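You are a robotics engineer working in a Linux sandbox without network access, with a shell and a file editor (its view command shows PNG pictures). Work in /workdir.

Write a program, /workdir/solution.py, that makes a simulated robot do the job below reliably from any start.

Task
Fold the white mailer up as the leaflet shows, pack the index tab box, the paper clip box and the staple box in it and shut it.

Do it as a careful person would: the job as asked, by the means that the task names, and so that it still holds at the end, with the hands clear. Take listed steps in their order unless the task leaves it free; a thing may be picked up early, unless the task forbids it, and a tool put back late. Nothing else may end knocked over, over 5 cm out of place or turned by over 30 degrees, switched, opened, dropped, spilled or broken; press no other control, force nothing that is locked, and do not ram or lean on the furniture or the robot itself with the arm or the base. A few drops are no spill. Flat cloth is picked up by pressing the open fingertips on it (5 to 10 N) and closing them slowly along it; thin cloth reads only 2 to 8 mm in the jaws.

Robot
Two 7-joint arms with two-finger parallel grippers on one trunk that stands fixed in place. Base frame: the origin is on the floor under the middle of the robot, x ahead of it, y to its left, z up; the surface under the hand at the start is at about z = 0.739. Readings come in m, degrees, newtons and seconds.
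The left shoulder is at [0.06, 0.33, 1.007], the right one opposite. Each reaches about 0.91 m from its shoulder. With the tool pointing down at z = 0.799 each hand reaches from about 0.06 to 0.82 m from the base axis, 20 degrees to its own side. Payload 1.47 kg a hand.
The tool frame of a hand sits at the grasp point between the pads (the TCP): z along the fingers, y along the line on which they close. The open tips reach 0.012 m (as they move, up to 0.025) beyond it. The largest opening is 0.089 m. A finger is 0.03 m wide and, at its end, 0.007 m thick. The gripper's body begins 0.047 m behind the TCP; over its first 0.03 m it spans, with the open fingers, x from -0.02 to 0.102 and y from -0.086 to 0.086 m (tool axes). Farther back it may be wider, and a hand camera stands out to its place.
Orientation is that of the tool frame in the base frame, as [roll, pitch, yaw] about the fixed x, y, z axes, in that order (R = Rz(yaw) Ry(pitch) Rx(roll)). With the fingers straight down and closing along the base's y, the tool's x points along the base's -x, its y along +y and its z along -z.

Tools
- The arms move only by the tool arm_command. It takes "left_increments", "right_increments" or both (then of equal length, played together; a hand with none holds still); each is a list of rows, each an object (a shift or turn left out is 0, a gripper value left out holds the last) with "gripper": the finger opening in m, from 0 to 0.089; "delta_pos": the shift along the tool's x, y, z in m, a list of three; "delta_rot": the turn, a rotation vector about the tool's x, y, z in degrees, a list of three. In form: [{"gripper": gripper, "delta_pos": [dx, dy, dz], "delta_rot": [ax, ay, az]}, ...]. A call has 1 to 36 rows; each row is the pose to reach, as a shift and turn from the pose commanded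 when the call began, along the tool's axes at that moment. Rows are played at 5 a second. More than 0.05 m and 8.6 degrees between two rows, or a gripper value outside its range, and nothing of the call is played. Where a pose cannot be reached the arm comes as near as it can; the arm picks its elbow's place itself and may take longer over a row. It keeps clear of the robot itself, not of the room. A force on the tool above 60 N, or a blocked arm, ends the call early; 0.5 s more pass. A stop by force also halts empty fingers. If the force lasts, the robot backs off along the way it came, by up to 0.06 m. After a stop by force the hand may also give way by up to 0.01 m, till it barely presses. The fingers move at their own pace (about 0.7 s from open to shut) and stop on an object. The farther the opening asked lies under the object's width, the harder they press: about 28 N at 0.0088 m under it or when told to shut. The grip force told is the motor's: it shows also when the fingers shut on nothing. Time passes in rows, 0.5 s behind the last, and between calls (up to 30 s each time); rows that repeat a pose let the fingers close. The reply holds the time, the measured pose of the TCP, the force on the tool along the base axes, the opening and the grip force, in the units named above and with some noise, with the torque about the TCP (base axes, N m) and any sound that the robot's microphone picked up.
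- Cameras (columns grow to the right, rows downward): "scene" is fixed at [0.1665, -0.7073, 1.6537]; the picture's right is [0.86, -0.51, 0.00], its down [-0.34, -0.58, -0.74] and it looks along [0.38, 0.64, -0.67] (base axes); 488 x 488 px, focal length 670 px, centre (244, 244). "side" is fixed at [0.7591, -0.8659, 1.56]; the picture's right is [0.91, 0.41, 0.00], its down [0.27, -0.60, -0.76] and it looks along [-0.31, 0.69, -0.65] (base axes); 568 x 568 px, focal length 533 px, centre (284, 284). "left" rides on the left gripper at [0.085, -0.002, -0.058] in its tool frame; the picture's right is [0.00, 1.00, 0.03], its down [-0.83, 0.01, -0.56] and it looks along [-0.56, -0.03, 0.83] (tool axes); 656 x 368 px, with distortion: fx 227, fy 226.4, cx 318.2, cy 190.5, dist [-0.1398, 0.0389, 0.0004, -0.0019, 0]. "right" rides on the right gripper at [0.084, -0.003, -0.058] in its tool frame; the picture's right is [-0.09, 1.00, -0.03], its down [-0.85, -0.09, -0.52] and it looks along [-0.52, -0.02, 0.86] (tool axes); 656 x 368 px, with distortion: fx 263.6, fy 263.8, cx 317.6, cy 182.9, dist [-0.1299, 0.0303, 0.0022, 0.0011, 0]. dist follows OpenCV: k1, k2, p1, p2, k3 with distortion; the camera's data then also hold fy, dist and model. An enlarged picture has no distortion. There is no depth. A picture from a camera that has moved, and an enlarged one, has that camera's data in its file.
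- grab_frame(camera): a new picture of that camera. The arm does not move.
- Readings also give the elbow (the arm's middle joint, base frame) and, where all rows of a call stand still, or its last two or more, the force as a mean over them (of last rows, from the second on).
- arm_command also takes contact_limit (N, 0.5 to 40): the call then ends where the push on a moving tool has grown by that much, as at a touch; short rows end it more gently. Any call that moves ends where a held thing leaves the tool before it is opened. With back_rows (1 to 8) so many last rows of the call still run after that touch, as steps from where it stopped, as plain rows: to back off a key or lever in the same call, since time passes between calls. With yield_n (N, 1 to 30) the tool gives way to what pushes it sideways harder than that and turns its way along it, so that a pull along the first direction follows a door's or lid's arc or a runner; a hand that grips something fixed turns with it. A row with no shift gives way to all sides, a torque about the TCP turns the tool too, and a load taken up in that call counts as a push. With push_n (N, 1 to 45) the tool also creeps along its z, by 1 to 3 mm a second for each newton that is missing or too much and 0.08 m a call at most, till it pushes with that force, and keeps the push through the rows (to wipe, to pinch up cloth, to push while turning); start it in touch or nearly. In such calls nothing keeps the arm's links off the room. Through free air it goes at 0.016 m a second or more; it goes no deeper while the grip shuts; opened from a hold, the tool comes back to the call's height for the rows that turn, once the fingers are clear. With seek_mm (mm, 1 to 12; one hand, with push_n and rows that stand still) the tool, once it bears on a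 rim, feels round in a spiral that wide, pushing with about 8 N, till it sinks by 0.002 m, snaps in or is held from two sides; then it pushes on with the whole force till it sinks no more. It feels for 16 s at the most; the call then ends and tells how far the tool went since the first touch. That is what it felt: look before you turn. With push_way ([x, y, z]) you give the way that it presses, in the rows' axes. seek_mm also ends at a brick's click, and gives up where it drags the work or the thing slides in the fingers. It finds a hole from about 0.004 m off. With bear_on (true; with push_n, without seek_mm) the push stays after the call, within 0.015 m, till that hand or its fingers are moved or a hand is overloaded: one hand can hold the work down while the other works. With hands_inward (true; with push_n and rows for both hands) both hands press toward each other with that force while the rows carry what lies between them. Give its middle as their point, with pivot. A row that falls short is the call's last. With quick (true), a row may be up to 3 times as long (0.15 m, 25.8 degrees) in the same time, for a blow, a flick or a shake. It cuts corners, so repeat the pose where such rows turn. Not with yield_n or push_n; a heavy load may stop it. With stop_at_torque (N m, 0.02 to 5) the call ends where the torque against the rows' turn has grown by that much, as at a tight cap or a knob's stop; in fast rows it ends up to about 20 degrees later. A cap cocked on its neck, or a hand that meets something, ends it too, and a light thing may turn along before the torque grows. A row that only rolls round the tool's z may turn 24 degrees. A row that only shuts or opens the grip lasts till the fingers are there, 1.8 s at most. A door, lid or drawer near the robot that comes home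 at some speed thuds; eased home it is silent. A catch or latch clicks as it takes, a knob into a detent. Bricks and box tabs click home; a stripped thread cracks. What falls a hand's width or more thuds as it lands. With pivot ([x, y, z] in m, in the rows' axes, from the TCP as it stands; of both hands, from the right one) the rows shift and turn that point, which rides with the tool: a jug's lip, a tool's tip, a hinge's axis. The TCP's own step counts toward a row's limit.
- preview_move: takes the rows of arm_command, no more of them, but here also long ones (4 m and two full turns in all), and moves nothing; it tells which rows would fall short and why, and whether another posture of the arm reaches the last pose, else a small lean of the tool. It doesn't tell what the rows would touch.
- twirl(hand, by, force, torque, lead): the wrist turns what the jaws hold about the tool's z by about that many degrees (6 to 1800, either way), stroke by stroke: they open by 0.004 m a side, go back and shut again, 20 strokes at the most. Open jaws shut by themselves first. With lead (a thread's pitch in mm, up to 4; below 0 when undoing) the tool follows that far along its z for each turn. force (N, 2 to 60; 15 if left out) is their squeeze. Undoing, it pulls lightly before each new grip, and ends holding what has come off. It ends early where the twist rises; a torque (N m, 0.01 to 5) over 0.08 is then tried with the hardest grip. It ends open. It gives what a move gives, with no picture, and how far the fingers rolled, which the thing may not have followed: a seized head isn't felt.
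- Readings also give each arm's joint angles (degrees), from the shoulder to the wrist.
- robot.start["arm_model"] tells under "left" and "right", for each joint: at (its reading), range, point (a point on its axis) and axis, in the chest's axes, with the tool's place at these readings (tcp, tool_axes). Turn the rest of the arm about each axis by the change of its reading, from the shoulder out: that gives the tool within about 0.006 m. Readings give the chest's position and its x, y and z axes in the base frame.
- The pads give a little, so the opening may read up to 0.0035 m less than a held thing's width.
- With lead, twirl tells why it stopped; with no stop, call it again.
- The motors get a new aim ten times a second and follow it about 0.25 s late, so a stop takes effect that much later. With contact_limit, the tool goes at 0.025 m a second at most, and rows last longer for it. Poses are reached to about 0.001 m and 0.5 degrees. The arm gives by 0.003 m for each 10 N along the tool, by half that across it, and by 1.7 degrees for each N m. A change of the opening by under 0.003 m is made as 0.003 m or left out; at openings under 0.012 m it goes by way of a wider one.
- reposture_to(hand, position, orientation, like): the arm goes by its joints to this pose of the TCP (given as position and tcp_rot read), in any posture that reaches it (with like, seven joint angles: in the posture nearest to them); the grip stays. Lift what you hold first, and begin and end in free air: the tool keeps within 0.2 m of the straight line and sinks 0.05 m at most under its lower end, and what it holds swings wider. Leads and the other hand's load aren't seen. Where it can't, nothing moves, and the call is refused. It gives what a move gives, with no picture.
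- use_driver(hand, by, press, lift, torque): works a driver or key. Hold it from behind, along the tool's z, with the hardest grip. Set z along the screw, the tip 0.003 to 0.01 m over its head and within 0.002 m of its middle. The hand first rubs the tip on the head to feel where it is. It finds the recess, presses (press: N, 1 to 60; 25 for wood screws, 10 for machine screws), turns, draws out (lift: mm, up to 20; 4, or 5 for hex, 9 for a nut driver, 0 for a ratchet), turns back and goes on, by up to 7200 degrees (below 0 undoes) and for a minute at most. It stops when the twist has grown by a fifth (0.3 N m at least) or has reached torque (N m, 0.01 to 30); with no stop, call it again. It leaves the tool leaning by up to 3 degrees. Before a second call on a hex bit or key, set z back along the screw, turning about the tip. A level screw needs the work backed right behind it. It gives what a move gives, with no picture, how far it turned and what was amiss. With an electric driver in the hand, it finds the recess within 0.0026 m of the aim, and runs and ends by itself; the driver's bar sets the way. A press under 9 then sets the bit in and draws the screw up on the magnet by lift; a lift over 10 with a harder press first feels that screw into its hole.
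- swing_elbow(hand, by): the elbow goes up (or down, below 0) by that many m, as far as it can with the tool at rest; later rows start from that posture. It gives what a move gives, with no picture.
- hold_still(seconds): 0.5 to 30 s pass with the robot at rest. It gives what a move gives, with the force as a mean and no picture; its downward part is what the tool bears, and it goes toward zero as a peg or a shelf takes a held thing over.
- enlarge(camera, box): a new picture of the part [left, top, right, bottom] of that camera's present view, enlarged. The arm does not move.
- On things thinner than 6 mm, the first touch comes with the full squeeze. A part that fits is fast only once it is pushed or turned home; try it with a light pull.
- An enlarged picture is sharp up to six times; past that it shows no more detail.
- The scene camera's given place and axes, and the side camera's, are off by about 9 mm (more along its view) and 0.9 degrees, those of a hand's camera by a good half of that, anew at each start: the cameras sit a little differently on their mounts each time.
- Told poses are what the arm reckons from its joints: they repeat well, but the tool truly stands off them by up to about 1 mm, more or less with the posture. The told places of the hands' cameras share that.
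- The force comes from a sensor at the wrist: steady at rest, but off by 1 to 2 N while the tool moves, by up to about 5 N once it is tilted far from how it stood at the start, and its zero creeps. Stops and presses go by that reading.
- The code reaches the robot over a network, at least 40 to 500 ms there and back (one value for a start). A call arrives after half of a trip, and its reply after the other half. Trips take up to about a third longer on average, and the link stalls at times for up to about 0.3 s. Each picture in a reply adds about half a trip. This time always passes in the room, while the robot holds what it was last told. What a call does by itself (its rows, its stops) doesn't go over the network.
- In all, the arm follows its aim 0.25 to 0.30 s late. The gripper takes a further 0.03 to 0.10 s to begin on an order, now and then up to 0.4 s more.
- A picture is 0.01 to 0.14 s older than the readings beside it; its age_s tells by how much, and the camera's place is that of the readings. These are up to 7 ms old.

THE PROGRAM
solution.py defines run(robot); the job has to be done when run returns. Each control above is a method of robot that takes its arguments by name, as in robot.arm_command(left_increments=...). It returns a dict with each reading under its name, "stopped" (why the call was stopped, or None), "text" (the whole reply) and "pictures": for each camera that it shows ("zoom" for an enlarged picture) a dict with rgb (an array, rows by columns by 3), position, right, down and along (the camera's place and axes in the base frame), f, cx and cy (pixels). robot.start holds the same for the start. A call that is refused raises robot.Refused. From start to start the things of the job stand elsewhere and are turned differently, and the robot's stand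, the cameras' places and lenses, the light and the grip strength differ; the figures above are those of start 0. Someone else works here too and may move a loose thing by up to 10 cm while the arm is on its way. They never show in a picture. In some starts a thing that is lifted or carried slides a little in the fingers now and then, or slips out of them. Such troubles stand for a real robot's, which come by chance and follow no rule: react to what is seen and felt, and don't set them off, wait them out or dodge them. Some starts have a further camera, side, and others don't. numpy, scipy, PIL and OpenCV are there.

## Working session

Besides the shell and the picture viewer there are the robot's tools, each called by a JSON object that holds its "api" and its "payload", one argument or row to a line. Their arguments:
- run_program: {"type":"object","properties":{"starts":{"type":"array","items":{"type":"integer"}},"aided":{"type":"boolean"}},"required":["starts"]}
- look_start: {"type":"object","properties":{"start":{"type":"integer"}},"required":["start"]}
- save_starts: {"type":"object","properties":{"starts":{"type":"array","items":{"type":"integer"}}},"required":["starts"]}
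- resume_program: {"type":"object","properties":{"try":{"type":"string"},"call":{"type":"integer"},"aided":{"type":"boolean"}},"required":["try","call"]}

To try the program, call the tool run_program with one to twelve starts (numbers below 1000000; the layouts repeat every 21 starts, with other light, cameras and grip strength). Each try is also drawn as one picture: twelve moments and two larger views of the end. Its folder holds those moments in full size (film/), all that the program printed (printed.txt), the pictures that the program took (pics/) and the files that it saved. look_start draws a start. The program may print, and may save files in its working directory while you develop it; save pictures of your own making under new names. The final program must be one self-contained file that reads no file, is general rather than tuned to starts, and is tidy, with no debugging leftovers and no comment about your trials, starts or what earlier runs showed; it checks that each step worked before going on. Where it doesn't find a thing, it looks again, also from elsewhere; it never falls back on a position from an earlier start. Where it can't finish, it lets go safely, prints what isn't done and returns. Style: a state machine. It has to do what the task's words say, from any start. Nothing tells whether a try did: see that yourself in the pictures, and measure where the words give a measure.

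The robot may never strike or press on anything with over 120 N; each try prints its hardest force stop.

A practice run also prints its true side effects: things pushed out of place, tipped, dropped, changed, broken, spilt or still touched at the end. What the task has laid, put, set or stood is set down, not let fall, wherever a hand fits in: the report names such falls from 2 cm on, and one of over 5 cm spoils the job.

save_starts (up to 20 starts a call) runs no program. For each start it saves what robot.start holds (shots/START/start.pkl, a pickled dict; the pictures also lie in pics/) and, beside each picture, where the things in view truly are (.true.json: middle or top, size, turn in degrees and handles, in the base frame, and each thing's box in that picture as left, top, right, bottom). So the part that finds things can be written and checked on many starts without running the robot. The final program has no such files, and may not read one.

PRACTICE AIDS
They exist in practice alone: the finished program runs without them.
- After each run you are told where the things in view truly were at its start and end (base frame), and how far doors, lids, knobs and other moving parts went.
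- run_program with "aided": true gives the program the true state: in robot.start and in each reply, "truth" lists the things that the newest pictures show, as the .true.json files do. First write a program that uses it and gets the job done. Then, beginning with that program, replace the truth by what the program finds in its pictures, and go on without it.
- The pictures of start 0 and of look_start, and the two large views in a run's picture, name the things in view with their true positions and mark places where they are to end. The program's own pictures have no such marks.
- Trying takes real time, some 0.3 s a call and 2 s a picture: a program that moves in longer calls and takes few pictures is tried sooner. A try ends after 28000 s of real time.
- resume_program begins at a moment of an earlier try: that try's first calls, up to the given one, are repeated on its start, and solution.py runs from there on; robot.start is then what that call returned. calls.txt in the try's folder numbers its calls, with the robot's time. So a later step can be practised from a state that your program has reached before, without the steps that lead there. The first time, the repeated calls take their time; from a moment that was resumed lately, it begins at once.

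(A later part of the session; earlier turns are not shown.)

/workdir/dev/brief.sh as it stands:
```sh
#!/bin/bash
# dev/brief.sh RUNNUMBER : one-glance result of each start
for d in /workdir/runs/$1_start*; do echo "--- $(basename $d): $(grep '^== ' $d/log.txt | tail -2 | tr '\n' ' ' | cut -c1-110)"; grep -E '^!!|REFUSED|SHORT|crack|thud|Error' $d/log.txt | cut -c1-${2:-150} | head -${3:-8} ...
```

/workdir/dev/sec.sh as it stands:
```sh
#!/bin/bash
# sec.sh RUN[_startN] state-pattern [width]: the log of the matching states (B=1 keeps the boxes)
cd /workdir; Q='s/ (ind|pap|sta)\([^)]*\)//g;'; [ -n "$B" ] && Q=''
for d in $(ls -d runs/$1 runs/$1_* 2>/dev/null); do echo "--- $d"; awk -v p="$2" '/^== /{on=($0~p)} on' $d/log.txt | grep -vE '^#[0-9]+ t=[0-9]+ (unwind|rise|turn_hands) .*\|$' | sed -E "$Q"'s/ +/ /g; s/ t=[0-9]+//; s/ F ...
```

```bash
cd /workdir && dev/brief.sh 100 && dev/sec.sh 100_start149 'the front wall|the back wall|ears' | head -130
```

```text
--- 100_start147: == END == time 770 real 1102 cpu 73 
--- 100_start149: == END == time 1112 real 1561 cpu 178 
!! FAILURE fold the front wall : the panel front stands at 57 degrees
!! FAILURE pack the index tab box : the box has slipped out of the fingers
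--- 100_start152: == END == time 1114 real 1486 cpu 108 
!! FAILURE press the lid home : the panel lid stands at 61 degrees
!! FAILURE press the lid home : the panel lid stands at 61 degrees
!! FAILURE press the lid home : the panel lid stands at 59 degrees
!! FAILURE fold the tuck flap : the jaws have missed the board
!! FAILURE fold the tuck flap : the jaws have missed the board
!! FAILURE fold the tuck flap : the jaws have missed the board
!! FAILURE fold the tuck flap : the jaws have missed the board
--- 100_start157: == END == time 907 real 1282 cpu 100 
--- 100_start158: == END == time 980 real 1372 cpu 89 
!! FAILURE tuck the flap in : the mailer is not seen as it should be
--- 100_start163: == END == time 654 real 981 cpu 147 
!! FAILURE lock the first side : the mailer is not seen as it should be
!! FAILURE lock the first side : the mailer is not seen as it should be
!! FAILURE lock the first side : the mailer is not seen as it should be
!! FAILURE lock the first side : the mailer is not seen as it should be
--- 100_start165: == END == time 848 real 1261 cpu 93 
--- 100_start166: == END == time 897 real 1266 cpu 84 
!! FAILURE lift the back wall : it has slipped off the finger
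--- runs/100_start149
== lift the front wall call 129 -2.4 -2.1 -4.6 -0.3 0.3 0.3 0.9 1.2 0.5 | 1.1 -4.1 10.8 0.1 -0.7 0.7 -1.0 -1.1 -0.0
#136 approach L(1.4 30.0 27.3) R(-40.1 -95.0 81.4) o60.0
 look18 0.94 err(-0.9 2.3 0.1) 
#139 hold_down L(0.2 30.8 5.7)
#140 bear_down L(0.6 31.0 3.4) F(-1 1 39)
#141 approach R(-40.2 -94.7 27.8) o60.0
 look19 0.90 err(-0.4 2.2 -0.1) 
#144 feel_desk R(-40.6 -95.5 5.7) o60.0
#145 feel_desk R(-40.0 -95.4 4.5) o60.0
#146 feel_desk R(-40.3 -95.0 2.9) o60.0
#147 feel_desk R(-40.0 -95.9 2.5) o60.0
#148 feel_desk R(-40.0 -95.7 2.3) o60.0/1
#149 feel_desk R(-39.9 -96.5 2.0) F(-1 1 3) o60.0
#150 pry R(-40.0 -87.6 2.0) F(-0 -6 1) o61.2/3
#151 pry R(-39.9 -86.8 2.3) F(1 -14 1) o62.9/8
#152 pry R(-39.9 -87.0 1.7) F(-0 -11 2) o62.3/6
#153 pry R(-40.0 -86.7 3.6) F(1 -14 -0) o62.3/7 | front=2
#154 pry R(-40.1 -84.7 16.4) F(1 -13 -1) o62.3/6 | front=13
#155 pry R(-40.2 -81.5 26.3) F(-0 -12 1) o62.3/6 | front=23
#156 pry R(-40.2 -63.5 51.4) F(-1 -9 4) o62.1/5 | front=50
#157 pry R(-40.5 -99.9 57.5) o60.0 | front=22
#158 pry_wall R(-39.5 -96.9 99.2) o60.0
 look20 0.93 err(-0.4 2.3 0.0) 
 check front=22/22
== lift the back wall call 160
#161 approach R(-92.8 177.5 28.3) o80.0
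 look21 0.91 err(-0.6 0.7 0.5) 
#164 feel_desk R(-92.7 176.9 5.9) o80.0
#165 feel_desk R(-92.8 177.7 4.1) o80.0
#166 feel_desk R(-92.6 177.2 3.3) o80.0
#167 feel_desk R(-92.5 177.2 3.4) o80.0
#168 feel_desk R(-93.7 177.3 1.7) o80.0
#169 feel_desk R(-93.5 177.0 1.9) o80.0
#170 feel_desk R(-93.4 176.9 1.7) F(-1 -1 2) o80.3/1
#171 pry R(-92.2 171.1 1.2) F(0 7 3) o81.5/5
#172 pry R(-92.1 170.7 1.0) F(-2 12 3) o82.4/7
#173 pry R(-92.1 171.4 1.1) F(-1 3 2) o81.2/3 stopped in row 1 (right hand): the held thing left the tool
#174 pry R(-92.1 170.6 1.1) F(-1 10 2) o82.1/6
#175 pry R(-92.1 170.7 5.7) F(-1 8 -0) o81.5/4
#176 pry R(-92.6 166.1 37.5) F(-2 8 1) o81.5/4 | w-=2 lid=8 back=8
#177 pry R(-93.5 156.6 63.2) F(-1 7 1) o81.2/4 | lid=14 back=15
#178 pry R(-97.2 105.0 125.5) F(-1 4 3) o81.2/2 | w-=4 lid=22 back=40
#179 pry R(-93.0 181.8 94.6) o80.0 | w-=1 lid=6 back=12
#180 pry_wall R(-92.8 179.6 99.5) o80.0
#181 approach R(-146.8 0.4 26.3)
 look22 0.84 err(0.5 0.8 -0.3) 
#184 hold_down R(-146.4 -0.0 6.0) F(0 -2 3)
#185 bear_down R(-146.7 0.3 6.1) F(2 -2 40)
#186 lift_off L(-0.9 31.9 29.2)
#187 hold_side_panel L(209.5 -68.8 120.2)
 look23 0.85 err(-0.9 0.3 0.2) 
== fold the back wall call 189
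#190 approach L(147.4 0.9 26.3) F(-0 -0 -2)
 look24 0.85 err(-0.7 -0.1 0.2) 
#193 hold_down L(145.9 0.6 6.4)
#194 bear_down L(146.3 0.5 6.0) F(-1 3 43)
#195 lift_off R(-143.1 -1.0 34.8)
#196 hold_side_panel R(-211.2 -70.0 119.3)
#197 sweep_wall R(112.3 219.7 8.7)
#198 sweep_wall R(21.7 17.8 35.8) F(-0 2 9) | be+=-6 back=140 be-=-6
#199 sweep_wall R(20.9 13.2 27.3) F(5 0 17) | be+=-31 back=149 be-=-31
#200 sweep_wall R(114.7 112.0 131.0) | be+=-14 back=80
#201 sweep_wall R(116.2 110.8 230.8)
#202 sweep_wall R(116.1 110.4 230.6)
#203 fold_back R(-30.3 -134.6 120.1)
 look25 0.86 err(-0.9 1.0 0.3) be-=-14/-31
 check back=79/80 lid=8/7
== fold the front wall call 205
#206 sweep_wall R(29.8 -129.8 20.9)
#207 sweep_wall R(28.5 -20.9 38.0) F(0 -7 5) | fe+=-6 fe-=-6 front=140
#208 sweep_wall R(28.6 -15.1 30.0) F(0 -9 15) | fe+=-35 fe-=-35 front=151
#209 sweep_wall R(30.6 -84.1 46.2) | fe+=-19 fe-=-19 front=82
#210 sweep_wall R(30.0 -85.2 91.4)
#211 sweep_wall R(30.4 -85.1 91.2)
#212 fold_front R(-208.4 -70.0 120.8)
 look26 0.74 err(-0.3 -0.1 0.1) front=57/82 fe+=-2/-19 fe-=-3/-19 be-=-15/-31
 CHECK FAILED the panel front stands at 57 degrees
!! FAILURE fold the front wall : the panel front stands at 57 degrees
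#215 let_go R(-258.8 -69.4 199.7)
#216 let_go L(193.9 1.1 83.6)
#221 unwind R(-234.8 -69.4 262.7) | be-=-14
#223 study L(208.8 -70.0 120.6) R(-209.7 -70.9 121.1)
 look27 0.76 err(0.1 0.2 -0.1) front=58/82 fe+=-1/-19 fe-=-2/-19
== fold the front wall call 225
#226 approach L(144.7 -0.2 27.6)
 look28 0.74 err(0.0 -0.3 -0.0) front=60/82 fe+=-1/-19 fe-=-3/-19
#229 hold_down L(144.2 1.2 5.8)
#230 bear_down L(144.9 1.1 5.5) F(-3 0 42)
#231 hold_side_panel R(-210.0 -70.0 120.3)
#232 sweep_wall R(30.2 -102.6 46.6)
#233 sweep_wall R(29.5 -18.9 34.6) F(-1 -5 2) | fe+=-21 fe-=-21 front=144
#234 sweep_wall R(29.3 -11.9 23.6) F(1 -10 10) | fe+=-64 fe-=-64 front=159
#235 sweep_wall R(30.0 -84.5 44.4) | fe+=-33 fe-=-33 front=88
#236 sweep_wall R(30.8 -85.2 89.0)
#237 sweep_wall R(30.8 -85.7 89.4)
#238 fold_front R(-209.8 -70.2 119.7)
 look29 0.78 err(-0.0 -0.3 0.1) fe+=0/-33
 check front=88/88
== fold the first ears call 240
#241 approach R(-144.6 -94.9 19.9)
 look30 0.72 err(0.0 0.5 0.2) fe+=-2/-33
#244 fold_ears R(-55.2 -34.0 11.3) | fe-=-36
#245 fold_ears R(-129.7 1.2 64.8)
#246 approach R(-146.0 95.2 20.3)
 look31 0.78 err(-0.4 -0.4 -0.0) fe+=-0/-33 fe-=-31/-36
#249 fold_ears R(-61.4 27.0 18.8) F(-7 -7 11) | back=70 be-=150 fe-=-38
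#250 fold_ears R(-130.4 0.3 64.6) | be-=81 fe-=-36
#251 fold_ears R(-210.5 -69.5 119.9) | front=81
 look32 0.76 err(-0.4 0.2 0.0) fe+=-3/-33 fe-=89/-36
 check front=81/81 back=68/69 fe-=89/-36 be-=81/81
== fold the other ears call 253
#254 approach R(-146.1 0.6 27.0)
 look33 0.71 err(-0.4 -0.7 -0.2) fe+=0/-33 fe-=81/-36
#257 hold_down R(-145.7 -0.4 6.1) F(-1 0 2)
#258 bear_down R(-145.9 0.1 5.9) F(2 0 42)
#259 lift_off L(142.2 0.8 32.6)
#260 hold_side_panel L(210.0 -69.4 119.2)
#261 approach L(145.4 -95.4 20.5)
 look34 0.62 err(-0.2 -0.9 -0.2) fe+=6/-33 fe-=93/-36
#264 fold_ears L(55.4 -36.1 11.8) F(-0 -0 -2) | front=83
#265 fold_ears L(130.4 0.2 65.2)
#266 approach L(145.2 94.8 19.8)
 look35 0.73 err(-0.6 -0.5 -0.1) fe+=6/-33 fe-=93/-36
#269 fold_ears L(60.2 27.9 19.4) F(6 -6 9) | be+=150 fe+=-37
#270 fold_ears L(130.0 -0.4 65.2) | be+=80 fe+=-33
#271 fold_ears L(210.4 -69.9 120.1) F(-1 -0 -2) | front=80
 look36 0.69 err(-0.6 0.7 -0.1) fe+=87/-33 fe-=89/-36
 check front=83/80 back=68/69 fe+=87/-33 be+=80/80
```

```bash
cd /workdir && for d in runs/100_* runs/096_*; do echo "-- $d"; grep -E 'sweep_wall' $d/log.txt | grep -E '(front|back)=[0-9]{2,3}' | sed -E 's/ t=[0-9]+//; s/ (ind|pap|sta)\([^)]*\)//g; s/sweep_wall //; s/ (fe|be)-=-?[0-9]+//; s/ +/ /g' | tr '\n' ' ' | cut -c1-520; echo; done
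```

```text
-- runs/100_start147
#197 R(20.8 18.1 36.3) F(-2 4 10) | be+=-4 back=139 #198 R(20.8 14.0 31.0) F(4 1 19) | be+=-19 back=146 #199 R(113.7 112.6 129.2) F(-0 0 -0) | be+=-6 back=76 #206 R(28.9 -21.2 38.6) F(0 -6 6) | fe+=-4 front=139 #207 R(28.9 -17.2 33.5) F(-1 -8 17) | fe+=-19 front=146 #208 R(30.6 -82.7 45.7) F(-1 0 -0) | fe+=-7 front=79 

-- runs/100_start149
#198 R(21.7 17.8 35.8) F(-0 2 9) | be+=-6 back=140 #199 R(20.9 13.2 27.3) F(5 0 17) | be+=-31 back=149 #200 R(114.7 112.0 131.0) F(-0 0 0) | be+=-14 back=80 #207 R(28.5 -20.9 38.0) F(0 -7 5) | fe+=-6 front=140 #208 R(28.6 -15.1 30.0) F(0 -9 15) | fe+=-35 front=151 #209 R(30.6 -84.1 46.2) F(-0 0 0) | fe+=-19 front=82 #233 R(29.5 -18.9 34.6) F(-1 -5 2) | fe+=-21 front=144 #234 R(29.3 -11.9 23.6) F(1 -10 10) | fe+=-64 front=159 #235 R(30.0 -84.5 44.4) F(-1 0 -0) | fe+=-33 front=88 

-- runs/100_start152
#221 R(20.7 18.1 36.9) F(-1 3 11) | be+=-4 back=139 lid=9 #222 R(20.7 14.0 31.8) F(3 2 20) | be+=-16 back=145 #223 R(113.6 113.1 130.4) F(-0 0 0) | be+=-5 back=77 #230 R(30.4 -19.9 39.0) F(-1 -4 7) | x=527 fe+=-3 front=138 #231 R(30.2 -15.7 34.0) F(0 -5 20) | fe+=-14 front=144 #232 R(30.5 -82.6 46.3) F(-1 0 1) | fe+=-3 front=79 

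-- runs/100_start157
#230 R(22.3 17.2 37.5) F(-0 4 13) | lid=10 back=139 be+=-4 #231 R(22.5 14.7 34.4) F(2 5 22) | back=142 be+=-9 #232 R(113.5 112.8 130.4) F(-0 -0 -1) | back=76 be+=-1 #239 R(28.5 -20.8 37.8) F(-1 -6 7) | x=517 front=138 fe+=-3 #240 R(28.6 -17.2 35.2) F(-1 -7 20) | yaw=86 front=142 fe+=-8 #241 R(31.2 -83.5 47.6) F(1 -1 1) | front=78 fe+=-1 

-- runs/100_start158
#223 R(20.8 17.1 36.8) F(-1 4 12) | lid=10 back=139 be+=-4 #224 R(20.8 14.0 33.1) F(2 5 21) | back=143 be+=-11 #225 R(113.3 113.9 129.9) F(0 1 0) | back=77 be+=-1 #232 R(29.2 -21.2 38.3) F(-1 -6 6) | front=138 fe+=-3 #233 R(29.3 -18.0 34.7) F(-0 -9 18) | front=143 fe+=-10 #234 R(31.3 -83.9 47.1) F(0 0 0) | front=78 fe+=-1 

-- runs/100_start163
#231 R(21.1 18.0 34.8) F(-0 2 8) | x=538 y=-6 be+=-2 lid=8 back=137 #232 R(20.9 15.5 32.1) F(2 5 21) | be+=-5 back=140 #233 R(113.2 112.7 129.6) F(-0 0 -0) | be+=-1 back=74 #240 R(29.4 -18.7 37.2) F(-0 -4 5) | x=530 fe+=-2 front=136 #241 R(29.6 -15.0 34.7) F(0 -6 21) | fe+=-5 front=140 #242 R(31.5 -83.2 46.2) F(-0 -0 -1) | fe+=-1 front=76 

-- runs/100_start165
#215 R(20.8 18.1 36.8) F(-1 4 12) | lid=10 be+=-4 back=138 #216 R(21.3 15.9 33.8) F(1 5 22) | be+=-8 back=142 #217 R(113.0 113.3 130.2) F(-0 0 0) | be+=-1 back=76 #224 R(29.4 -20.3 38.7) F(-0 -6 6) | x=535 fe+=-3 front=137 #225 R(29.4 -17.7 36.1) F(-1 -8 19) | fe+=-7 front=141 #226 R(29.9 -83.6 46.2) F(-0 -0 0) | fe+=-1 front=77 

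-- runs/100_start166
#312 R(21.0 17.4 36.7) F(-0 3 11) | be+=-4 back=139 #313 R(21.0 14.0 31.7) F(3 2 20) | be+=-16 back=145 #314 R(113.7 114.0 130.9) F(1 -0 -0) | be+=-4 back=76 #321 R(29.5 -21.4 37.7) F(1 -8 5) | fe+=-4 front=138 #322 R(29.6 -17.7 33.6) F(1 -11 16) | fe+=-14 front=145 #323 R(31.6 -84.2 46.5) F(1 -0 -0) | fe+=-3 front=78 

-- runs/096_start72
#167 R(20.8 17.9 35.8) F(-2 3 10) | x=541 lid=7 be+=-4 back=139 #168 R(20.6 14.0 30.2) F(4 2 19) | be+=-19 back=146 #169 R(114.4 113.3 130.1) F(-0 0 -0) | be+=-6 back=76 #176 R(29.3 -21.3 38.1) F(0 -8 4) | front=138 fe+=-4 #177 R(29.3 -17.1 32.9) F(-0 -10 16) | front=146 fe+=-18 #178 R(30.8 -83.6 45.8) F(-1 -0 -0) | front=79 fe+=-6 

-- runs/096_start75
#267 R(21.9 19.3 35.9) F(0 5 9) | be+=-4 back=139 lid=7 #268 R(21.8 16.2 30.6) F(3 6 18) | be+=-17 back=145 #269 R(113.1 113.6 129.1) F(-0 0 0) | be+=-5 back=76 #276 R(29.5 -21.2 38.6) F(-0 -6 7) | fe+=-4 front=138 #277 R(29.6 -17.3 34.1) F(2 -10 16) | fe+=-16 front=145 #278 R(31.0 -83.5 45.0) F(0 1 0) | fe+=-5 front=78 

-- runs/096_start76
#196 R(22.1 17.8 36.5) F(0 4 12) | back=139 be+=-4 #197 R(22.2 15.1 33.2) F(2 4 20) | back=143 be+=-11 #198 R(113.6 113.8 130.6) F(0 -0 0) | back=77 be+=-1 #205 R(28.2 -21.4 38.6) F(0 -8 6) | fe+=-3 front=138 #206 R(28.1 -18.1 35.3) F(0 -10 17) | x=529 fe+=-10 front=143 #207 R(30.8 -83.5 46.1) F(0 0 0) | fe+=-1 front=79 

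-- runs/096_start77
#197 R(20.1 17.8 36.3) F(-1 4 10) | lid=11 back=138 be+=-4 #198 R(20.3 14.8 32.6) F(1 4 22) | back=143 be+=-10 #199 R(111.9 113.1 131.4) F(-0 -0 -0) | back=77 be+=-1 #206 R(30.0 -19.5 37.8) F(-0 -4 6) | x=568 fe+=-3 front=137 #207 R(29.9 -16.3 34.5) F(-1 -6 20) | fe+=-8 front=142 #208 R(30.2 -83.5 46.8) F(-1 0 0) | fe+=-1 front=78 

-- runs/096_start78
#381 R(21.4 19.0 34.7) F(-0 4 8) | back=139 be+=-6 lid=7 #382 R(19.3 16.6 25.1) F(3 5 17) | back=149 be+=-31 #383 R(113.1 112.5 129.8) F(-0 -0 1) | back=77 be+=-12 #390 R(29.5 -21.2 38.5) F(-0 -7 5) | front=139 fe+=-5 #391 R(29.5 -15.4 31.0) F(1 -8 16) | front=150 fe+=-31 #392 R(31.2 -83.0 47.2) F(-0 0 0) | front=80 fe+=-14 

-- runs/096_start80
#185 R(20.8 17.6 35.9) F(-1 3 10) | back=140 lid=11 be+=-5 #186 R(20.9 12.7 29.1) F(4 1 19) | back=148 be+=-25 #187 R(113.8 113.6 131.2) F(-0 1 -1) | back=78 be+=-10 #194 R(29.0 -21.7 38.7) F(-0 -6 5) | fe+=-4 front=139 #195 R(29.2 -16.4 32.0) F(0 -8 16) | fe+=-24 front=148 #196 R(30.8 -82.3 45.1) F(-0 0 -0) | fe+=-10 front=80 

-- runs/096_start82
#220 R(21.0 18.3 35.7) F(-1 2 9) | x=534 y=-8 yaw=92 back=138 be+=-3 lid=12 #221 R(20.8 15.3 32.1) F(2 3 20) | back=142 be+=-8 #222 R(113.3 112.6 130.3) F(-1 -1 1) | back=75 be+=-1 #229 R(29.5 -20.2 38.0) F(-1 -7 5) | x=531 front=137 fe+=-3 #230 R(29.5 -16.9 34.9) F(-2 -8 19) | front=142 fe+=-8 #231 R(29.6 -83.6 46.7) F(-1 -1 -1) | front=77 fe+=-1 
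```

```bash
cd /workdir && cat src/c_model.py src/d_vision.py
```

```text
# ---------------------------------------------------------------- the things

BOARD = 0.003
SPACING = 0.004                         # between the points that stand for an edge
BOX_SIZES = {'index tab box': (0.090, 0.050, 0.016), 'paper clip box': (0.070, 0.046, 0.017),
             'staple box': (0.066, 0.038, 0.016)}
BOX_HUES = {'index tab box': (-0.3, 0.95), 'paper clip box': (-0.75, -0.65), 'staple box': (0.7, 0)}


def along_edges(corners):
    """Points along a line through the corners, and the line's direction at each."""
    points, ways = [], []
    for a, b in zip(corners, corners[1:]):
        count = max(1, int(norm(b - a) / SPACING))
        points += [a + (b - a) * (i + 0.5) / count for i in range(count)]
        ways += [unit(b - a)] * count
    return np.array(points), np.array(ways)


class Panel:
    """A panel of the flat blank. Its corners, in mm, begin with the two ends of its hinge."""

    def __init__(self, parent, corners):
        corners = np.c_[corners, np.zeros(len(corners))] / 1000
        if np.cross(corners[1] - corners[0], corners[2] - corners[1])[2] < 0:
            corners = np.roll(corners[::-1], 2, axis=0)
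        self.parent, self.corners = parent, corners
        self.hull = ConvexHull(corners[:, :2]).equations
        self.crease = along_edges(corners[:2])
        self.cut = along_edges(np.roll(corners, -1, axis=0))

    def covers(self, points, margin=0):
        return (points[:, :2] @ self.hull[:, :2].T + self.hull[:, 2]).max(axis=1) < margin


def lay_out_blank():
    def across(parent, *half):
        other = [(-x, y) for x, y in half]
        return Panel(parent, other[:1] + list(half) + other[:0:-1])

    panels = {'base': across(None, (93, 54), (93, -54)),
              'front': across('base', (90.5, -54), (90.5, -119), (10, -119), (8.7, -113.3), (3, -109)),
              'back': across('base', (90.5, 54), (90.5, 119.5)),
              'lid': across('back', (82.5, 119.5), (82.5, 223.3)),
              'tuck': across('lid', (77, 223.3), (77, 266), (73.5, 275), (68.5, 279.7), (60, 283))}
    for side in SIDES:
        ear = np.array([(90.5, 118), (90.5, 56.5), (141, 56.5), (141, 101), (116, 116)])
        for name, parent, corners in (
                ('front ear', 'front', ear * (1, -1)),
                ('back ear', 'back', ear),
                ('outer', 'base', [(93, 55), (93, -55), (158.5, -55), (158.5, 55)]),
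                ('rim', ('outer', side), [(158.5, 52), (158.5, -52), (165, -52), (165, 52)]),
                ('inner', ('rim', side), [(165, 51.5), (165, -51.5), (229.4, -49), (229.4, 49)]),
                ('wing', 'lid', [(82.5, 217), (82.5, 121), (103, 127.5), (119, 138.7), (130.7, 152.7),
                                 (138.3, 165.5), (138.3, 197)])):
            panels[name, side] = Panel(parent, np.array(corners) * (side, 1))
    for name, panel in panels.items():
        for child in panels.values():
            if child.parent == name:
                free = ~child.covers(panel.cut[0], 0.0005)
                panel.cut = panel.cut[0][free], panel.cut[1][free]
    return panels


PANELS = lay_out_blank()


class Thing:
    """Something that stands on a level surface. Its state holds all that pictures can tell."""

    def __init__(self, x, y, z, yaw):
        self.state = dict(x=x, y=y, z=z, yaw=yaw)

    def __getitem__(self, key):
        return self.state[key]

    def altered(self, changes):
        other = copy(self)
        other.state = {**self.state, **changes}
        return other

    @property
    def origin(self):
        return np.array([self['x'], self['y'], self['z']])

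    @property
    def axes(self):
        return rot(UP, self['yaw'])

    def to_base(self, points):
        return self.origin + np.asarray(points) @ self.axes.T

    def to_own(self, points):
        return (points - self.origin) @ self.axes

    def pose(self, point, R, g=0, spot=(0, 0, 0), side=1):
        """The pose that puts a spot, measured from between the fingertips, at one's own point.

        For side -1 it is the mirror image of that pose."""
        tcp = point - R @ (UP * tip_length(g) + spot)
        return Pose(self.to_base(tcp * (side, 1, 1)), self.axes @ mirror(side, R), g)

    def outline(self):
        return self.edges()[0][:, :2]


class Mailer(Thing):
    """Its state also holds each panel's fold angle. The base's is how far the lid's weight tips it."""

    def __init__(self, x, y, z, yaw):
        super().__init__(x, y, z, yaw)
        self.state.update(dict.fromkeys(PANELS, 0))
        self.locked = set()

    def lock(self, angles):
        """Note the angles of panels that can move no more."""
        self.state.update(angles)
        self.locked.update(angles)

    def frames(self):
        """For each panel, the turn and shift from the flat blank to the base frame."""
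        frames = {None: (self.axes, self.origin + UP * BOARD / 2)}
        for name, panel in PANELS.items():
            R, t = frames[panel.parent]
            turn = rot(panel.crease[1][0], self[name])
            frames[name] = R @ turn, t + R @ (panel.corners[0] - turn @ panel.corners[0])
        return frames

    def edges(self):
        """Points in the middle of the board along all cuts and creases, with direction and normal."""
        frames, parts = self.frames(), []
        for name, panel in PANELS.items():
            R, t = frames[name]
            halfway = unit(R[:, 2] + frames[panel.parent][0][:, 2] * 1.001)
            for (points, ways), normal in (panel.cut, R[:, 2]), (panel.crease, halfway):
                parts.append((points @ R.T + t, ways @ R.T, np.tile(normal, (len(points), 1))))
        return [np.concatenate(column) for column in zip(*parts)]

    def hides(self, points, eye):
        hidden = np.zeros(len(points), bool)
        frames = self.frames()
        for name, panel in PANELS.items():
            R, t = frames[name]
            a, b = (points - t) @ R, (eye - t) @ R
            hidden |= (a[:, 2] * b[2] < 0) & panel.covers(a + (b - a) * a[:, 2:] / (a[:, 2:] - b[2] + 1e-12))
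        return hidden

    def sight(self, eye, only=PANELS):
        """Which edge points show, their direction, and the near and far side of the cut face."""
        points, ways, normals = self.edges()
        counts = [len(line[0]) for panel in PANELS.values() for line in (panel.cut, panel.crease)]
        is_cut = np.repeat([True, False] * len(PANELS), counts)
        wanted = np.repeat([name in only and shows for name in PANELS for shows in (True, self[name] > 40)], counts)
        face = normals * np.sign(np.sum((eye - points) * normals, axis=1))[:, None] * BOARD / 2
        open_cut = is_cut & (np.sum((eye - points) * np.cross(ways, normals), axis=1) > 0)
        near, far = points + face, points + face * np.where(open_cut, -1, 1)[:, None]
        wanted[wanted] = ~self.hides(near[wanted], eye)
        return wanted, ways, near, far


class SmallBox(Thing):
    """Its x axis runs along its length."""

    def __init__(self, name, x, y, z, yaw):
        super().__init__(x, y, z, yaw)
        self.name = name
        self.state.update(scale=1, height=BOX_SIZES[name][2])

    @property
    def size(self):
        return np.r_[np.array(BOX_SIZES[self.name][:2]) * self['scale'], self['height']]

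    def edges(self):
        """Points along the twelve edges, with direction and the normals of the two faces."""
        parts = []
        for (way, u, v, count), i, j in product(((X, Y, UP, 14), (Y, X, UP, 9), (UP, X, Y, 3)), SIDES, SIDES):
            points = np.outer((np.arange(count) + 0.5) / count - 0.5, way) + (i * u + j * v + UP) / 2
            parts.append([self.to_base(points * self.size)]
                         + [np.tile(self.axes @ w, (count, 1)) for w in (way, i * u, j * v)])
        return [np.concatenate(column) for column in zip(*parts)]

    def sight(self, eye):
        """Which edge points make up the outline, their direction, and points just outside them."""
        points, ways, *normals = self.edges()
        first, second = (np.sum((eye - points) * normal, axis=1) > 0 for normal in normals)
        return first ^ second, ways, points, points + sum(normals) * 1e-4


# ---------------------------------------------------------------- seeing

class View:
    """A picture from a hand's camera, with the poses of both hands at that moment."""

    def __init__(self, picture, errors, hands):
        self.picture, self.errors, self.hands = picture, errors, hands
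        rgb = picture['rgb'].astype(np.float32) + 6
        red, green, blue = cv2.split(np.log(cv2.GaussianBlur(rgb, (0, 0), 1.2)))
        self.colour = np.dstack([red - green, blue - green, green])
        self.desk, self.tints = None, {}
        level = cv2.GaussianBlur(rgb.mean(axis=2), (0, 0), 12) + 15
        self.tone = np.dstack([cv2.GaussianBlur(rgb[..., ::2], (0, 0), 0.6) / level[..., None],
                               1.5 * (red - green)])

    def camera(self):
        R = np.column_stack([self.picture[axis] for axis in ('right', 'down', 'along')])
        return self.picture['position'] + R @ self.errors[:3] + self.errors[6:], R @ from_rotvec(self.errors[3:6])

    def project(self, points):
        eye, R = self.camera()
        local = (points - eye) @ R
        x, y = np.moveaxis(local[..., :2] / np.maximum(local[..., 2:], 1e-3), -1, 0)
        k1, k2, p1, p2, k3 = self.picture.get('dist', np.zeros(5))
        r2 = np.minimum(x * x + y * y, 6)
        k = 1 + r2 * (k1 + r2 * (k2 + r2 * k3))
        x, y = x * k + 2 * p1 * x * y + p2 * (r2 + 2 * x * x), y * k + 2 * p2 * x * y + p1 * (r2 + 2 * y * y)
        return np.stack([self.picture['cx'] + self.picture['f'] * x,
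                         self.picture['cy'] + self.picture.get('fy', self.picture['f']) * y], axis=-1) - 0.5

    def shows(self, points):
        """Which points lie in the picture and behind no hand."""
        pixels, eye = self.project(points), self.camera()[0]
        shown = ((pixels > 3) & (pixels < np.array(self.tone.shape[1::-1]) - 4)).all(axis=-1)
        for p, R, g in self.hands:
            start, ray = (eye - p) @ R, (points[shown] - eye) @ R + 1e-12
            clear = np.ones(len(ray), bool)
            for low, high in hand_blocks(g):
                a, b = (low - start) / ray, (high - start) / ray
                clear &= np.maximum(np.minimum(a, b).max(axis=1), 0) > np.minimum(np.maximum(a, b).min(axis=1), 1)
            shown[shown] = clear
        return shown

    @staticmethod
    def sample(image, pixels):
        return cv2.remap(image, pixels.astype(np.float32), None, cv2.INTER_LINEAR, borderMode=cv2.BORDER_REPLICATE)

    def slope(self, pixels, across):
        return self.sample(self.tone, pixels + 0.9 * across) - self.sample(self.tone, pixels - 0.9 * across)

    def against_desk(self, mailer):
        """The picture's colour less that of the desk round the mailer."""
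        if self.desk is None:
            x, y = np.mgrid[0.3:0.85:0.015, -0.36:0.45:0.015].reshape(2, -1)
            points = np.c_[x, y, np.full_like(x, mailer['z'])]
            points = points[self.shows(points) & ~mailer.hides(points, self.camera()[0])]
            colours = self.sample(self.colour, self.project(points)[None]) if len(points) > 30 else self.colour
            self.desk = np.median(colours, axis=(0, 1))
        return self.colour - self.desk

    def tint(self, name, mailer):
        """How much each pixel has of a small box's colour."""
        if name not in self.tints:
            self.tints[name] = self.against_desk(mailer)[..., :2] @ np.float32(BOX_HUES[name])
        return self.tints[name]


class Tracing:
    """A thing's visible edges, laid over a view."""

    def __init__(self, thing, view, behind=None, **options):
        eye = view.camera()[0]
        seen, ways, near, far = thing.sight(eye, **options)
        seen[seen] = view.shows(near[seen])
        if behind:
            seen[seen] = ~behind.hides(near[seen], eye)
        apart = norm(view.project(near[seen] + ways[seen] * SPACING) - view.project(near[seen]))
        seen[seen] = np.diff(np.cumsum(apart) // 4, prepend=0) > 0
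        self.view, self.seen, self.count = view, seen, seen.sum()
        self.points = near[seen]
        self.pixels = view.project(self.points)
        self.across = unit((view.project(self.points + ways[seen] * 1e-4) - self.pixels)[:, ::-1] * (1, -1))
        width = np.sum((view.project(far[seen]) - self.pixels) * self.across, axis=1)
        self.across[width < 0] *= -1
        self.width = abs(width)[:, None]

    def strength(self, pixels):
        """How strongly each edge point shows at its row of pixels. A cut face is a dark band."""
        across = self.across[:, None]
        near = self.view.slope(pixels, across)
        far = self.view.slope(pixels + across * self.width[..., None], across)
        band = np.maximum(-near[..., 1], 0) + np.maximum(far[..., 1], 0)
        return np.where(self.width > 1, band, norm(near))

    def profile(self, reach):
        offsets = np.arange(-reach, reach + 0.01, 0.25)
        return offsets, self.strength(self.pixels[:, None] + offsets[:, None] * self.across[:, None])


class Silhouette(Tracing):
    """A small box's outline: its colour has to end there."""

    def __init__(self, box, view, behind):
        super().__init__(box, view, behind)
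        self.tint = view.tint(box.name, behind)

    def strength(self, pixels):
        across = self.across[:, None]
        inside, outside, *beyond = (self.view.sample(self.tint, pixels + by * across) for by in (-1.2, 1.2, 4, 7, 11))
        edge = 0.4 * norm(self.view.slope(pixels, across)) + np.maximum(inside - outside, 0)
        return edge * np.clip(1.5 - np.max(beyond, axis=0) / 0.14, 0, 1)


def trace(thing, views, **options):
    kind = Silhouette if isinstance(thing, SmallBox) else Tracing
    return [tracing for tracing in (kind(thing, view, **options) for view in views) if tracing.count]


def belief(strength):
    return strength ** 2 / (strength ** 2 + 0.09 ** 2)


def support(thing, views, reach=1, **options):
    """For each visible edge point, from 0 to 1, how clearly the pictures show it there."""
    return np.concatenate([[]] + [belief(tracing.profile(reach)[1].max(axis=1))
                                  for tracing in trace(thing, views, **options)])


def agreement(thing, views, **options):
    """The share of the visible edges that the pictures confirm; low if few are visible."""
    beliefs = support(thing, views, **options)
    return beliefs.sum() / max(len(beliefs), 20)


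def fit(thing, views, doubts, reaches=(6, 3, 1.5), errors=(), **options):
    """Draw a thing's edges onto those in the pictures. doubts: how far off each figure may be."""
    unknowns = [(thing.state, key, doubt) for key, doubt in doubts.items()]
    unknowns += [(each, i, doubt) for each in errors for i, doubt in enumerate([0.005] * 3 + [0.6] * 3 + [0.0012] * 2)]
    moved = np.zeros(len(unknowns))
    for reach in reaches:
        tracings = trace(thing, views, **options)
        if not tracings:
            return

        def positions():
            points = thing.edges()[0]
            return np.concatenate([np.sum(t.view.project(points[t.seen]) * t.across, axis=1) for t in tracings])

        misses, weights = [], []
        for tracing in tracings:
            offsets, strength = tracing.profile(reach)
            best = np.argmax(strength * (1 - 0.3 * (offsets / max(reach, 4)) ** 2), axis=1)
            misses += list(offsets[best])
            weights += list(belief(strength.max(axis=1)) * (abs(offsets[best]) < reach))
        here, columns = positions(), []
        for holder, key, doubt in unknowns:
            holder[key] += doubt / 1000
            columns.append((positions() - here) * 1000)
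            holder[key] -= doubt / 1000
        J, step = np.transpose(columns), np.zeros(len(unknowns))
        for scale in np.linspace(reach, max(reach / 4, 0.5), 8):
            weighted = J.T * (np.array(weights) / (1 + ((misses - J @ step) / scale) ** 2) / (4 * scale) ** 2)
            step = np.linalg.solve(weighted @ J + np.eye(len(step)), weighted @ misses - moved)
        moved += step
        for (holder, key, doubt), by in zip(unknowns, step):
            holder[key] += doubt * by


def search(thing, views, shift, turn, step, **options):
    """The thing, moved to the likeliest of the places on a grid about it."""
    shifts = np.array([(x, y, 0) for x, y in product(np.arange(-shift, shift + 1e-6, step), repeat=2)])
    radius = np.median(norm(thing.outline() - thing.origin[:2]))
    turns = np.linspace(-turn, turn, 2 * int(np.radians(turn) * radius / step) + 3)
    scores = np.zeros((len(turns), len(shifts)))
    for tracing in trace(thing, views, **options):
        for score, angle in zip(scores, turns):
            points = thing.origin + (tracing.points - thing.origin) @ rot(UP, angle).T
            score += belief(tracing.strength(tracing.view.project(points[:, None] + shifts))).sum(axis=0)
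    i, j = np.unravel_index(scores.argmax(), scores.shape)
    return thing.altered(dict(x=thing['x'] + shifts[j, 0], y=thing['y'] + shifts[j, 1], yaw=thing['yaw'] + turns[i]))


class Plan:
    """A level grid over the desk on which pictures are laid out."""

    def __init__(self, z, step):
        self.step = step
        x, y = np.meshgrid(np.arange(0.1, 1.1, step), np.arange(-0.8, 0.8, step))
        self.points = np.dstack([x, y, np.full_like(x, z)])

    def place(self, cell):
        return self.points[0, 0] + np.r_[cell, 0] * self.step

    def cells(self, points):
        return np.round((points[..., :2] - self.points[0, 0, :2]) / self.step).astype(int)

    def read(self, layer, points):
        column, row = np.clip(self.cells(points), 0, np.array(layer.shape[::-1]) - 1).T
        return layer[row, column]

    def distance_to(self, outlines):
        """For each cell, how far it is from the nearest hull of these sets of points."""
        free = np.ones(self.points.shape[:2], np.uint8)
        for outline in outlines:
            cv2.fillConvexPoly(free, cv2.convexHull(self.cells(outline)), 0)
        return cv2.distanceTransform(free, cv2.DIST_L2, 5) * self.step

    def lay_out(self, view, image):
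        return view.sample(image, view.project(self.points)), view.shows(self.points)


def find_blank(views, z):
    """The flat blank, at the place and turn where its outline best parts bright from dark."""
    plan, slopes = Plan(z, 0.006), 0
    for view in views:
        red, shown = plan.lay_out(view, np.log(cv2.blur(view.picture['rgb'][..., 0] + np.float32(20), (3, 3))))
        slope = np.gradient(cv2.GaussianBlur(red, (0, 0), 1.2))[::-1]
        slopes = slopes + shown * np.array(slope) / (np.hypot(*slope) + 0.04)
    points, ways = (np.concatenate([panel.cut[i] for panel in PANELS.values()]) for i in (0, 1))
    found = []
    for yaw in range(0, 360, 3):
        column, row = np.round(points @ rot(UP, yaw).T / plan.step).astype(int).T[:2] + 50
        score = 0
        for slope, inwards in zip(slopes, rot(UP, yaw + 90) @ ways.T):
            kernel = np.zeros((101, 101), np.float32)
            np.add.at(kernel, (row, column), inwards)
            score = score + cv2.filter2D(slope, -1, kernel, borderType=cv2.BORDER_CONSTANT)
        _, best, _, cell = cv2.minMaxLoc(score)
        found.append((best, *plan.place(cell), yaw))
    return Mailer(*max(found)[1:])


def branch(name):
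    """A panel and all that hang on it."""
    return [name] + [leaf for other, panel in PANELS.items() if panel.parent == name for leaf in branch(other)]


def scan_fold(mailer, views, name, span):
    """A panel's fold angle, from the edges of its branch."""
    def score(guess, reach):
        return np.sum(support(guess, views, reach, only=branch(name)) - 0.55) - 0.1 * abs(guess[name] - mailer[name])

    guesses = [mailer.altered({name: angle}) for angle in mailer[name] + np.arange(-span, span + 1, 2) if -30 < angle < 130]
    scores = np.array([score(guess, 2) for guess in guesses])
    peaks = [guesses[i] for i in np.argsort(-scores) if scores[i] == scores[max(i - 4, 0):i + 5].max()][:3]
    for guess in peaks:
        fit(guess, views, {part: 4 for part in branch(name) if part not in mailer.locked}, (6, 2), only=branch(name))
    return max(peaks, key=lambda guess: score(guess, 1))[name]


def scan_lid(mailer, views):
    """The mailer with its closing lid as it is seen, with the flap either tucked in or loose."""
    def above_tray(guess):
        return sum(np.sum(belief(t.profile(1.5)[1].max(axis=1))[t.points[:, 2] > mailer['z'] + 0.073] - 0.63)
                   for t in trace(guess, views, only=branch('lid')))

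    tucked = [(lid, np.interp(lid, (64, 81, 91), (106, 97, 88))) for lid in range(90, 56, -2)]
    loose = product(range(10, 76, 2), (0, *range(34, 78, 6)))
    guesses = [max((mailer.altered(dict(lid=lid, tuck=tuck)) for lid, tuck in kind), key=above_tray)
               for kind in (tucked, loose)]
    for guess in guesses:
        fit(guess, views, dict(x=0.002, y=0.002, yaw=1, lid=3, tuck=3))
    return max(guesses, key=lambda guess: np.sum(support(guess, views) - 0.6))


def find_mailer(known, views, unsure):
    """The mailer as these views show it, sought ever farther from its last place."""
    folded = [name for name, panel in PANELS.items()
              if name not in known.locked and (name in unsure or abs(known[name]) > 3 or known.state.get(panel.parent, 0) > 3)]
    closing, guesses = known['tuck'] > 30, []
    for grid in (0, 0, 1), (0.021, 8, 0.003), (0.11, 24, 0.005):
        found = search(known, views, *grid) if folded or grid[0] < 0.1 else find_blank(views, known['z'])
        fit(found, views, dict(x=0.003, y=0.003, yaw=2), (6, 6, 3))
        for name in folded:
            if closing and name in ('lid', 'tuck'):
                if name == 'lid' and name in unsure:
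                    found = scan_lid(found, views)
            elif name in unsure or agreement(found, views, only=branch(name)) < 0.7:
                found.state[name] = scan_fold(found, views, name, 100 if name in unsure else 20)
        fit(found, views, {'x': 0.003, 'y': 0.003, 'yaw': 2, **dict.fromkeys(folded, 3)})
        guesses.append((agreement(found, views), -grid[0], found))
        if guesses[-1][0] > 0.7:
            break
    return max(guesses)[2]


def sureness(box, views, mailer):
    """From 0 to 1: the pictures show the box's outline, and its colour within."""
    tracings = [tracing for tracing in trace(box, views, behind=mailer) if tracing.count > 15]
    colours = [np.percentile(t.view.sample(t.tint, (t.pixels - 3 * t.across)[None]), 75) for t in tracings]
    return agreement(box, views, behind=mailer) * min(1, max(colours, default=0) / 0.15) * (abs(box['scale'] - 1) < 0.15)


def find_box(known, views, mailer):
    """The likeliest place of a small box."""
    plan, spots = Plan(known['z'] + 0.012, 0.005), []
    for view in views:
        laid = np.multiply(*plan.lay_out(view, np.clip(view.tint(known.name, mailer), 0, 0.3)))
        blobs = cv2.GaussianBlur(laid, (0, 0), 2.5) - 1.3 * cv2.GaussianBlur(laid, (0, 0), 9)
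        for _ in range(2):
            _, peak, _, cell = cv2.minMaxLoc(blobs)
            cv2.circle(blobs, cell, 12, 0, -1)
            spots.append((peak, plan.place(cell), view))
    guesses = [known.altered({})]
    for peak, (x, y, _), view in sorted(spots, key=lambda spot: -spot[0])[:4]:
        tried = [search(known.altered(dict(x=x, y=y, yaw=yaw, scale=scale)), [view], 0.021, 12, 0.003, behind=mailer)
                 for yaw, scale in product(range(0, 180, 30), (0.95, 1.04))]
        guesses += sorted(tried, key=lambda box: agreement(box, [view], behind=mailer))[-2:]
    for box in guesses:
        fit(box, views, dict(x=0.005, y=0.005, yaw=6, scale=0.05), behind=mailer)
    return max(guesses, key=lambda box: sureness(box, views, mailer))


def desk_margin(plan, views, mailer, boxes):
    """For each cell, how far it is from the desk's rim and from all that is no part of the job."""
    votes = 0
    for view in views:
        colour, shown = plan.lay_out(view, view.against_desk(mailer))
        even = cv2.morphologyEx(colour[..., 2], cv2.MORPH_GRADIENT, np.ones((3, 3))) < 0.3
        bare = even & (norm(colour[..., :2] * (1.5, 1)) < 0.17) & (abs(colour[..., 2] - 0.15) < 0.8)
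        votes = votes + shown * np.where(bare, 1, -1)
    desk = (votes > 0) | (plan.distance_to(thing.outline() for thing in [mailer, *boxes]) < 0.015)
    labels = cv2.connectedComponents(cv2.morphologyEx(desk.astype(np.uint8), cv2.MORPH_OPEN, np.ones((5, 5))))[1]
    desk = binary_fill_holes(labels == plan.read(labels, mailer.origin))
    return cv2.distanceTransform(desk.astype(np.uint8), cv2.DIST_L2, 5) * plan.step
```

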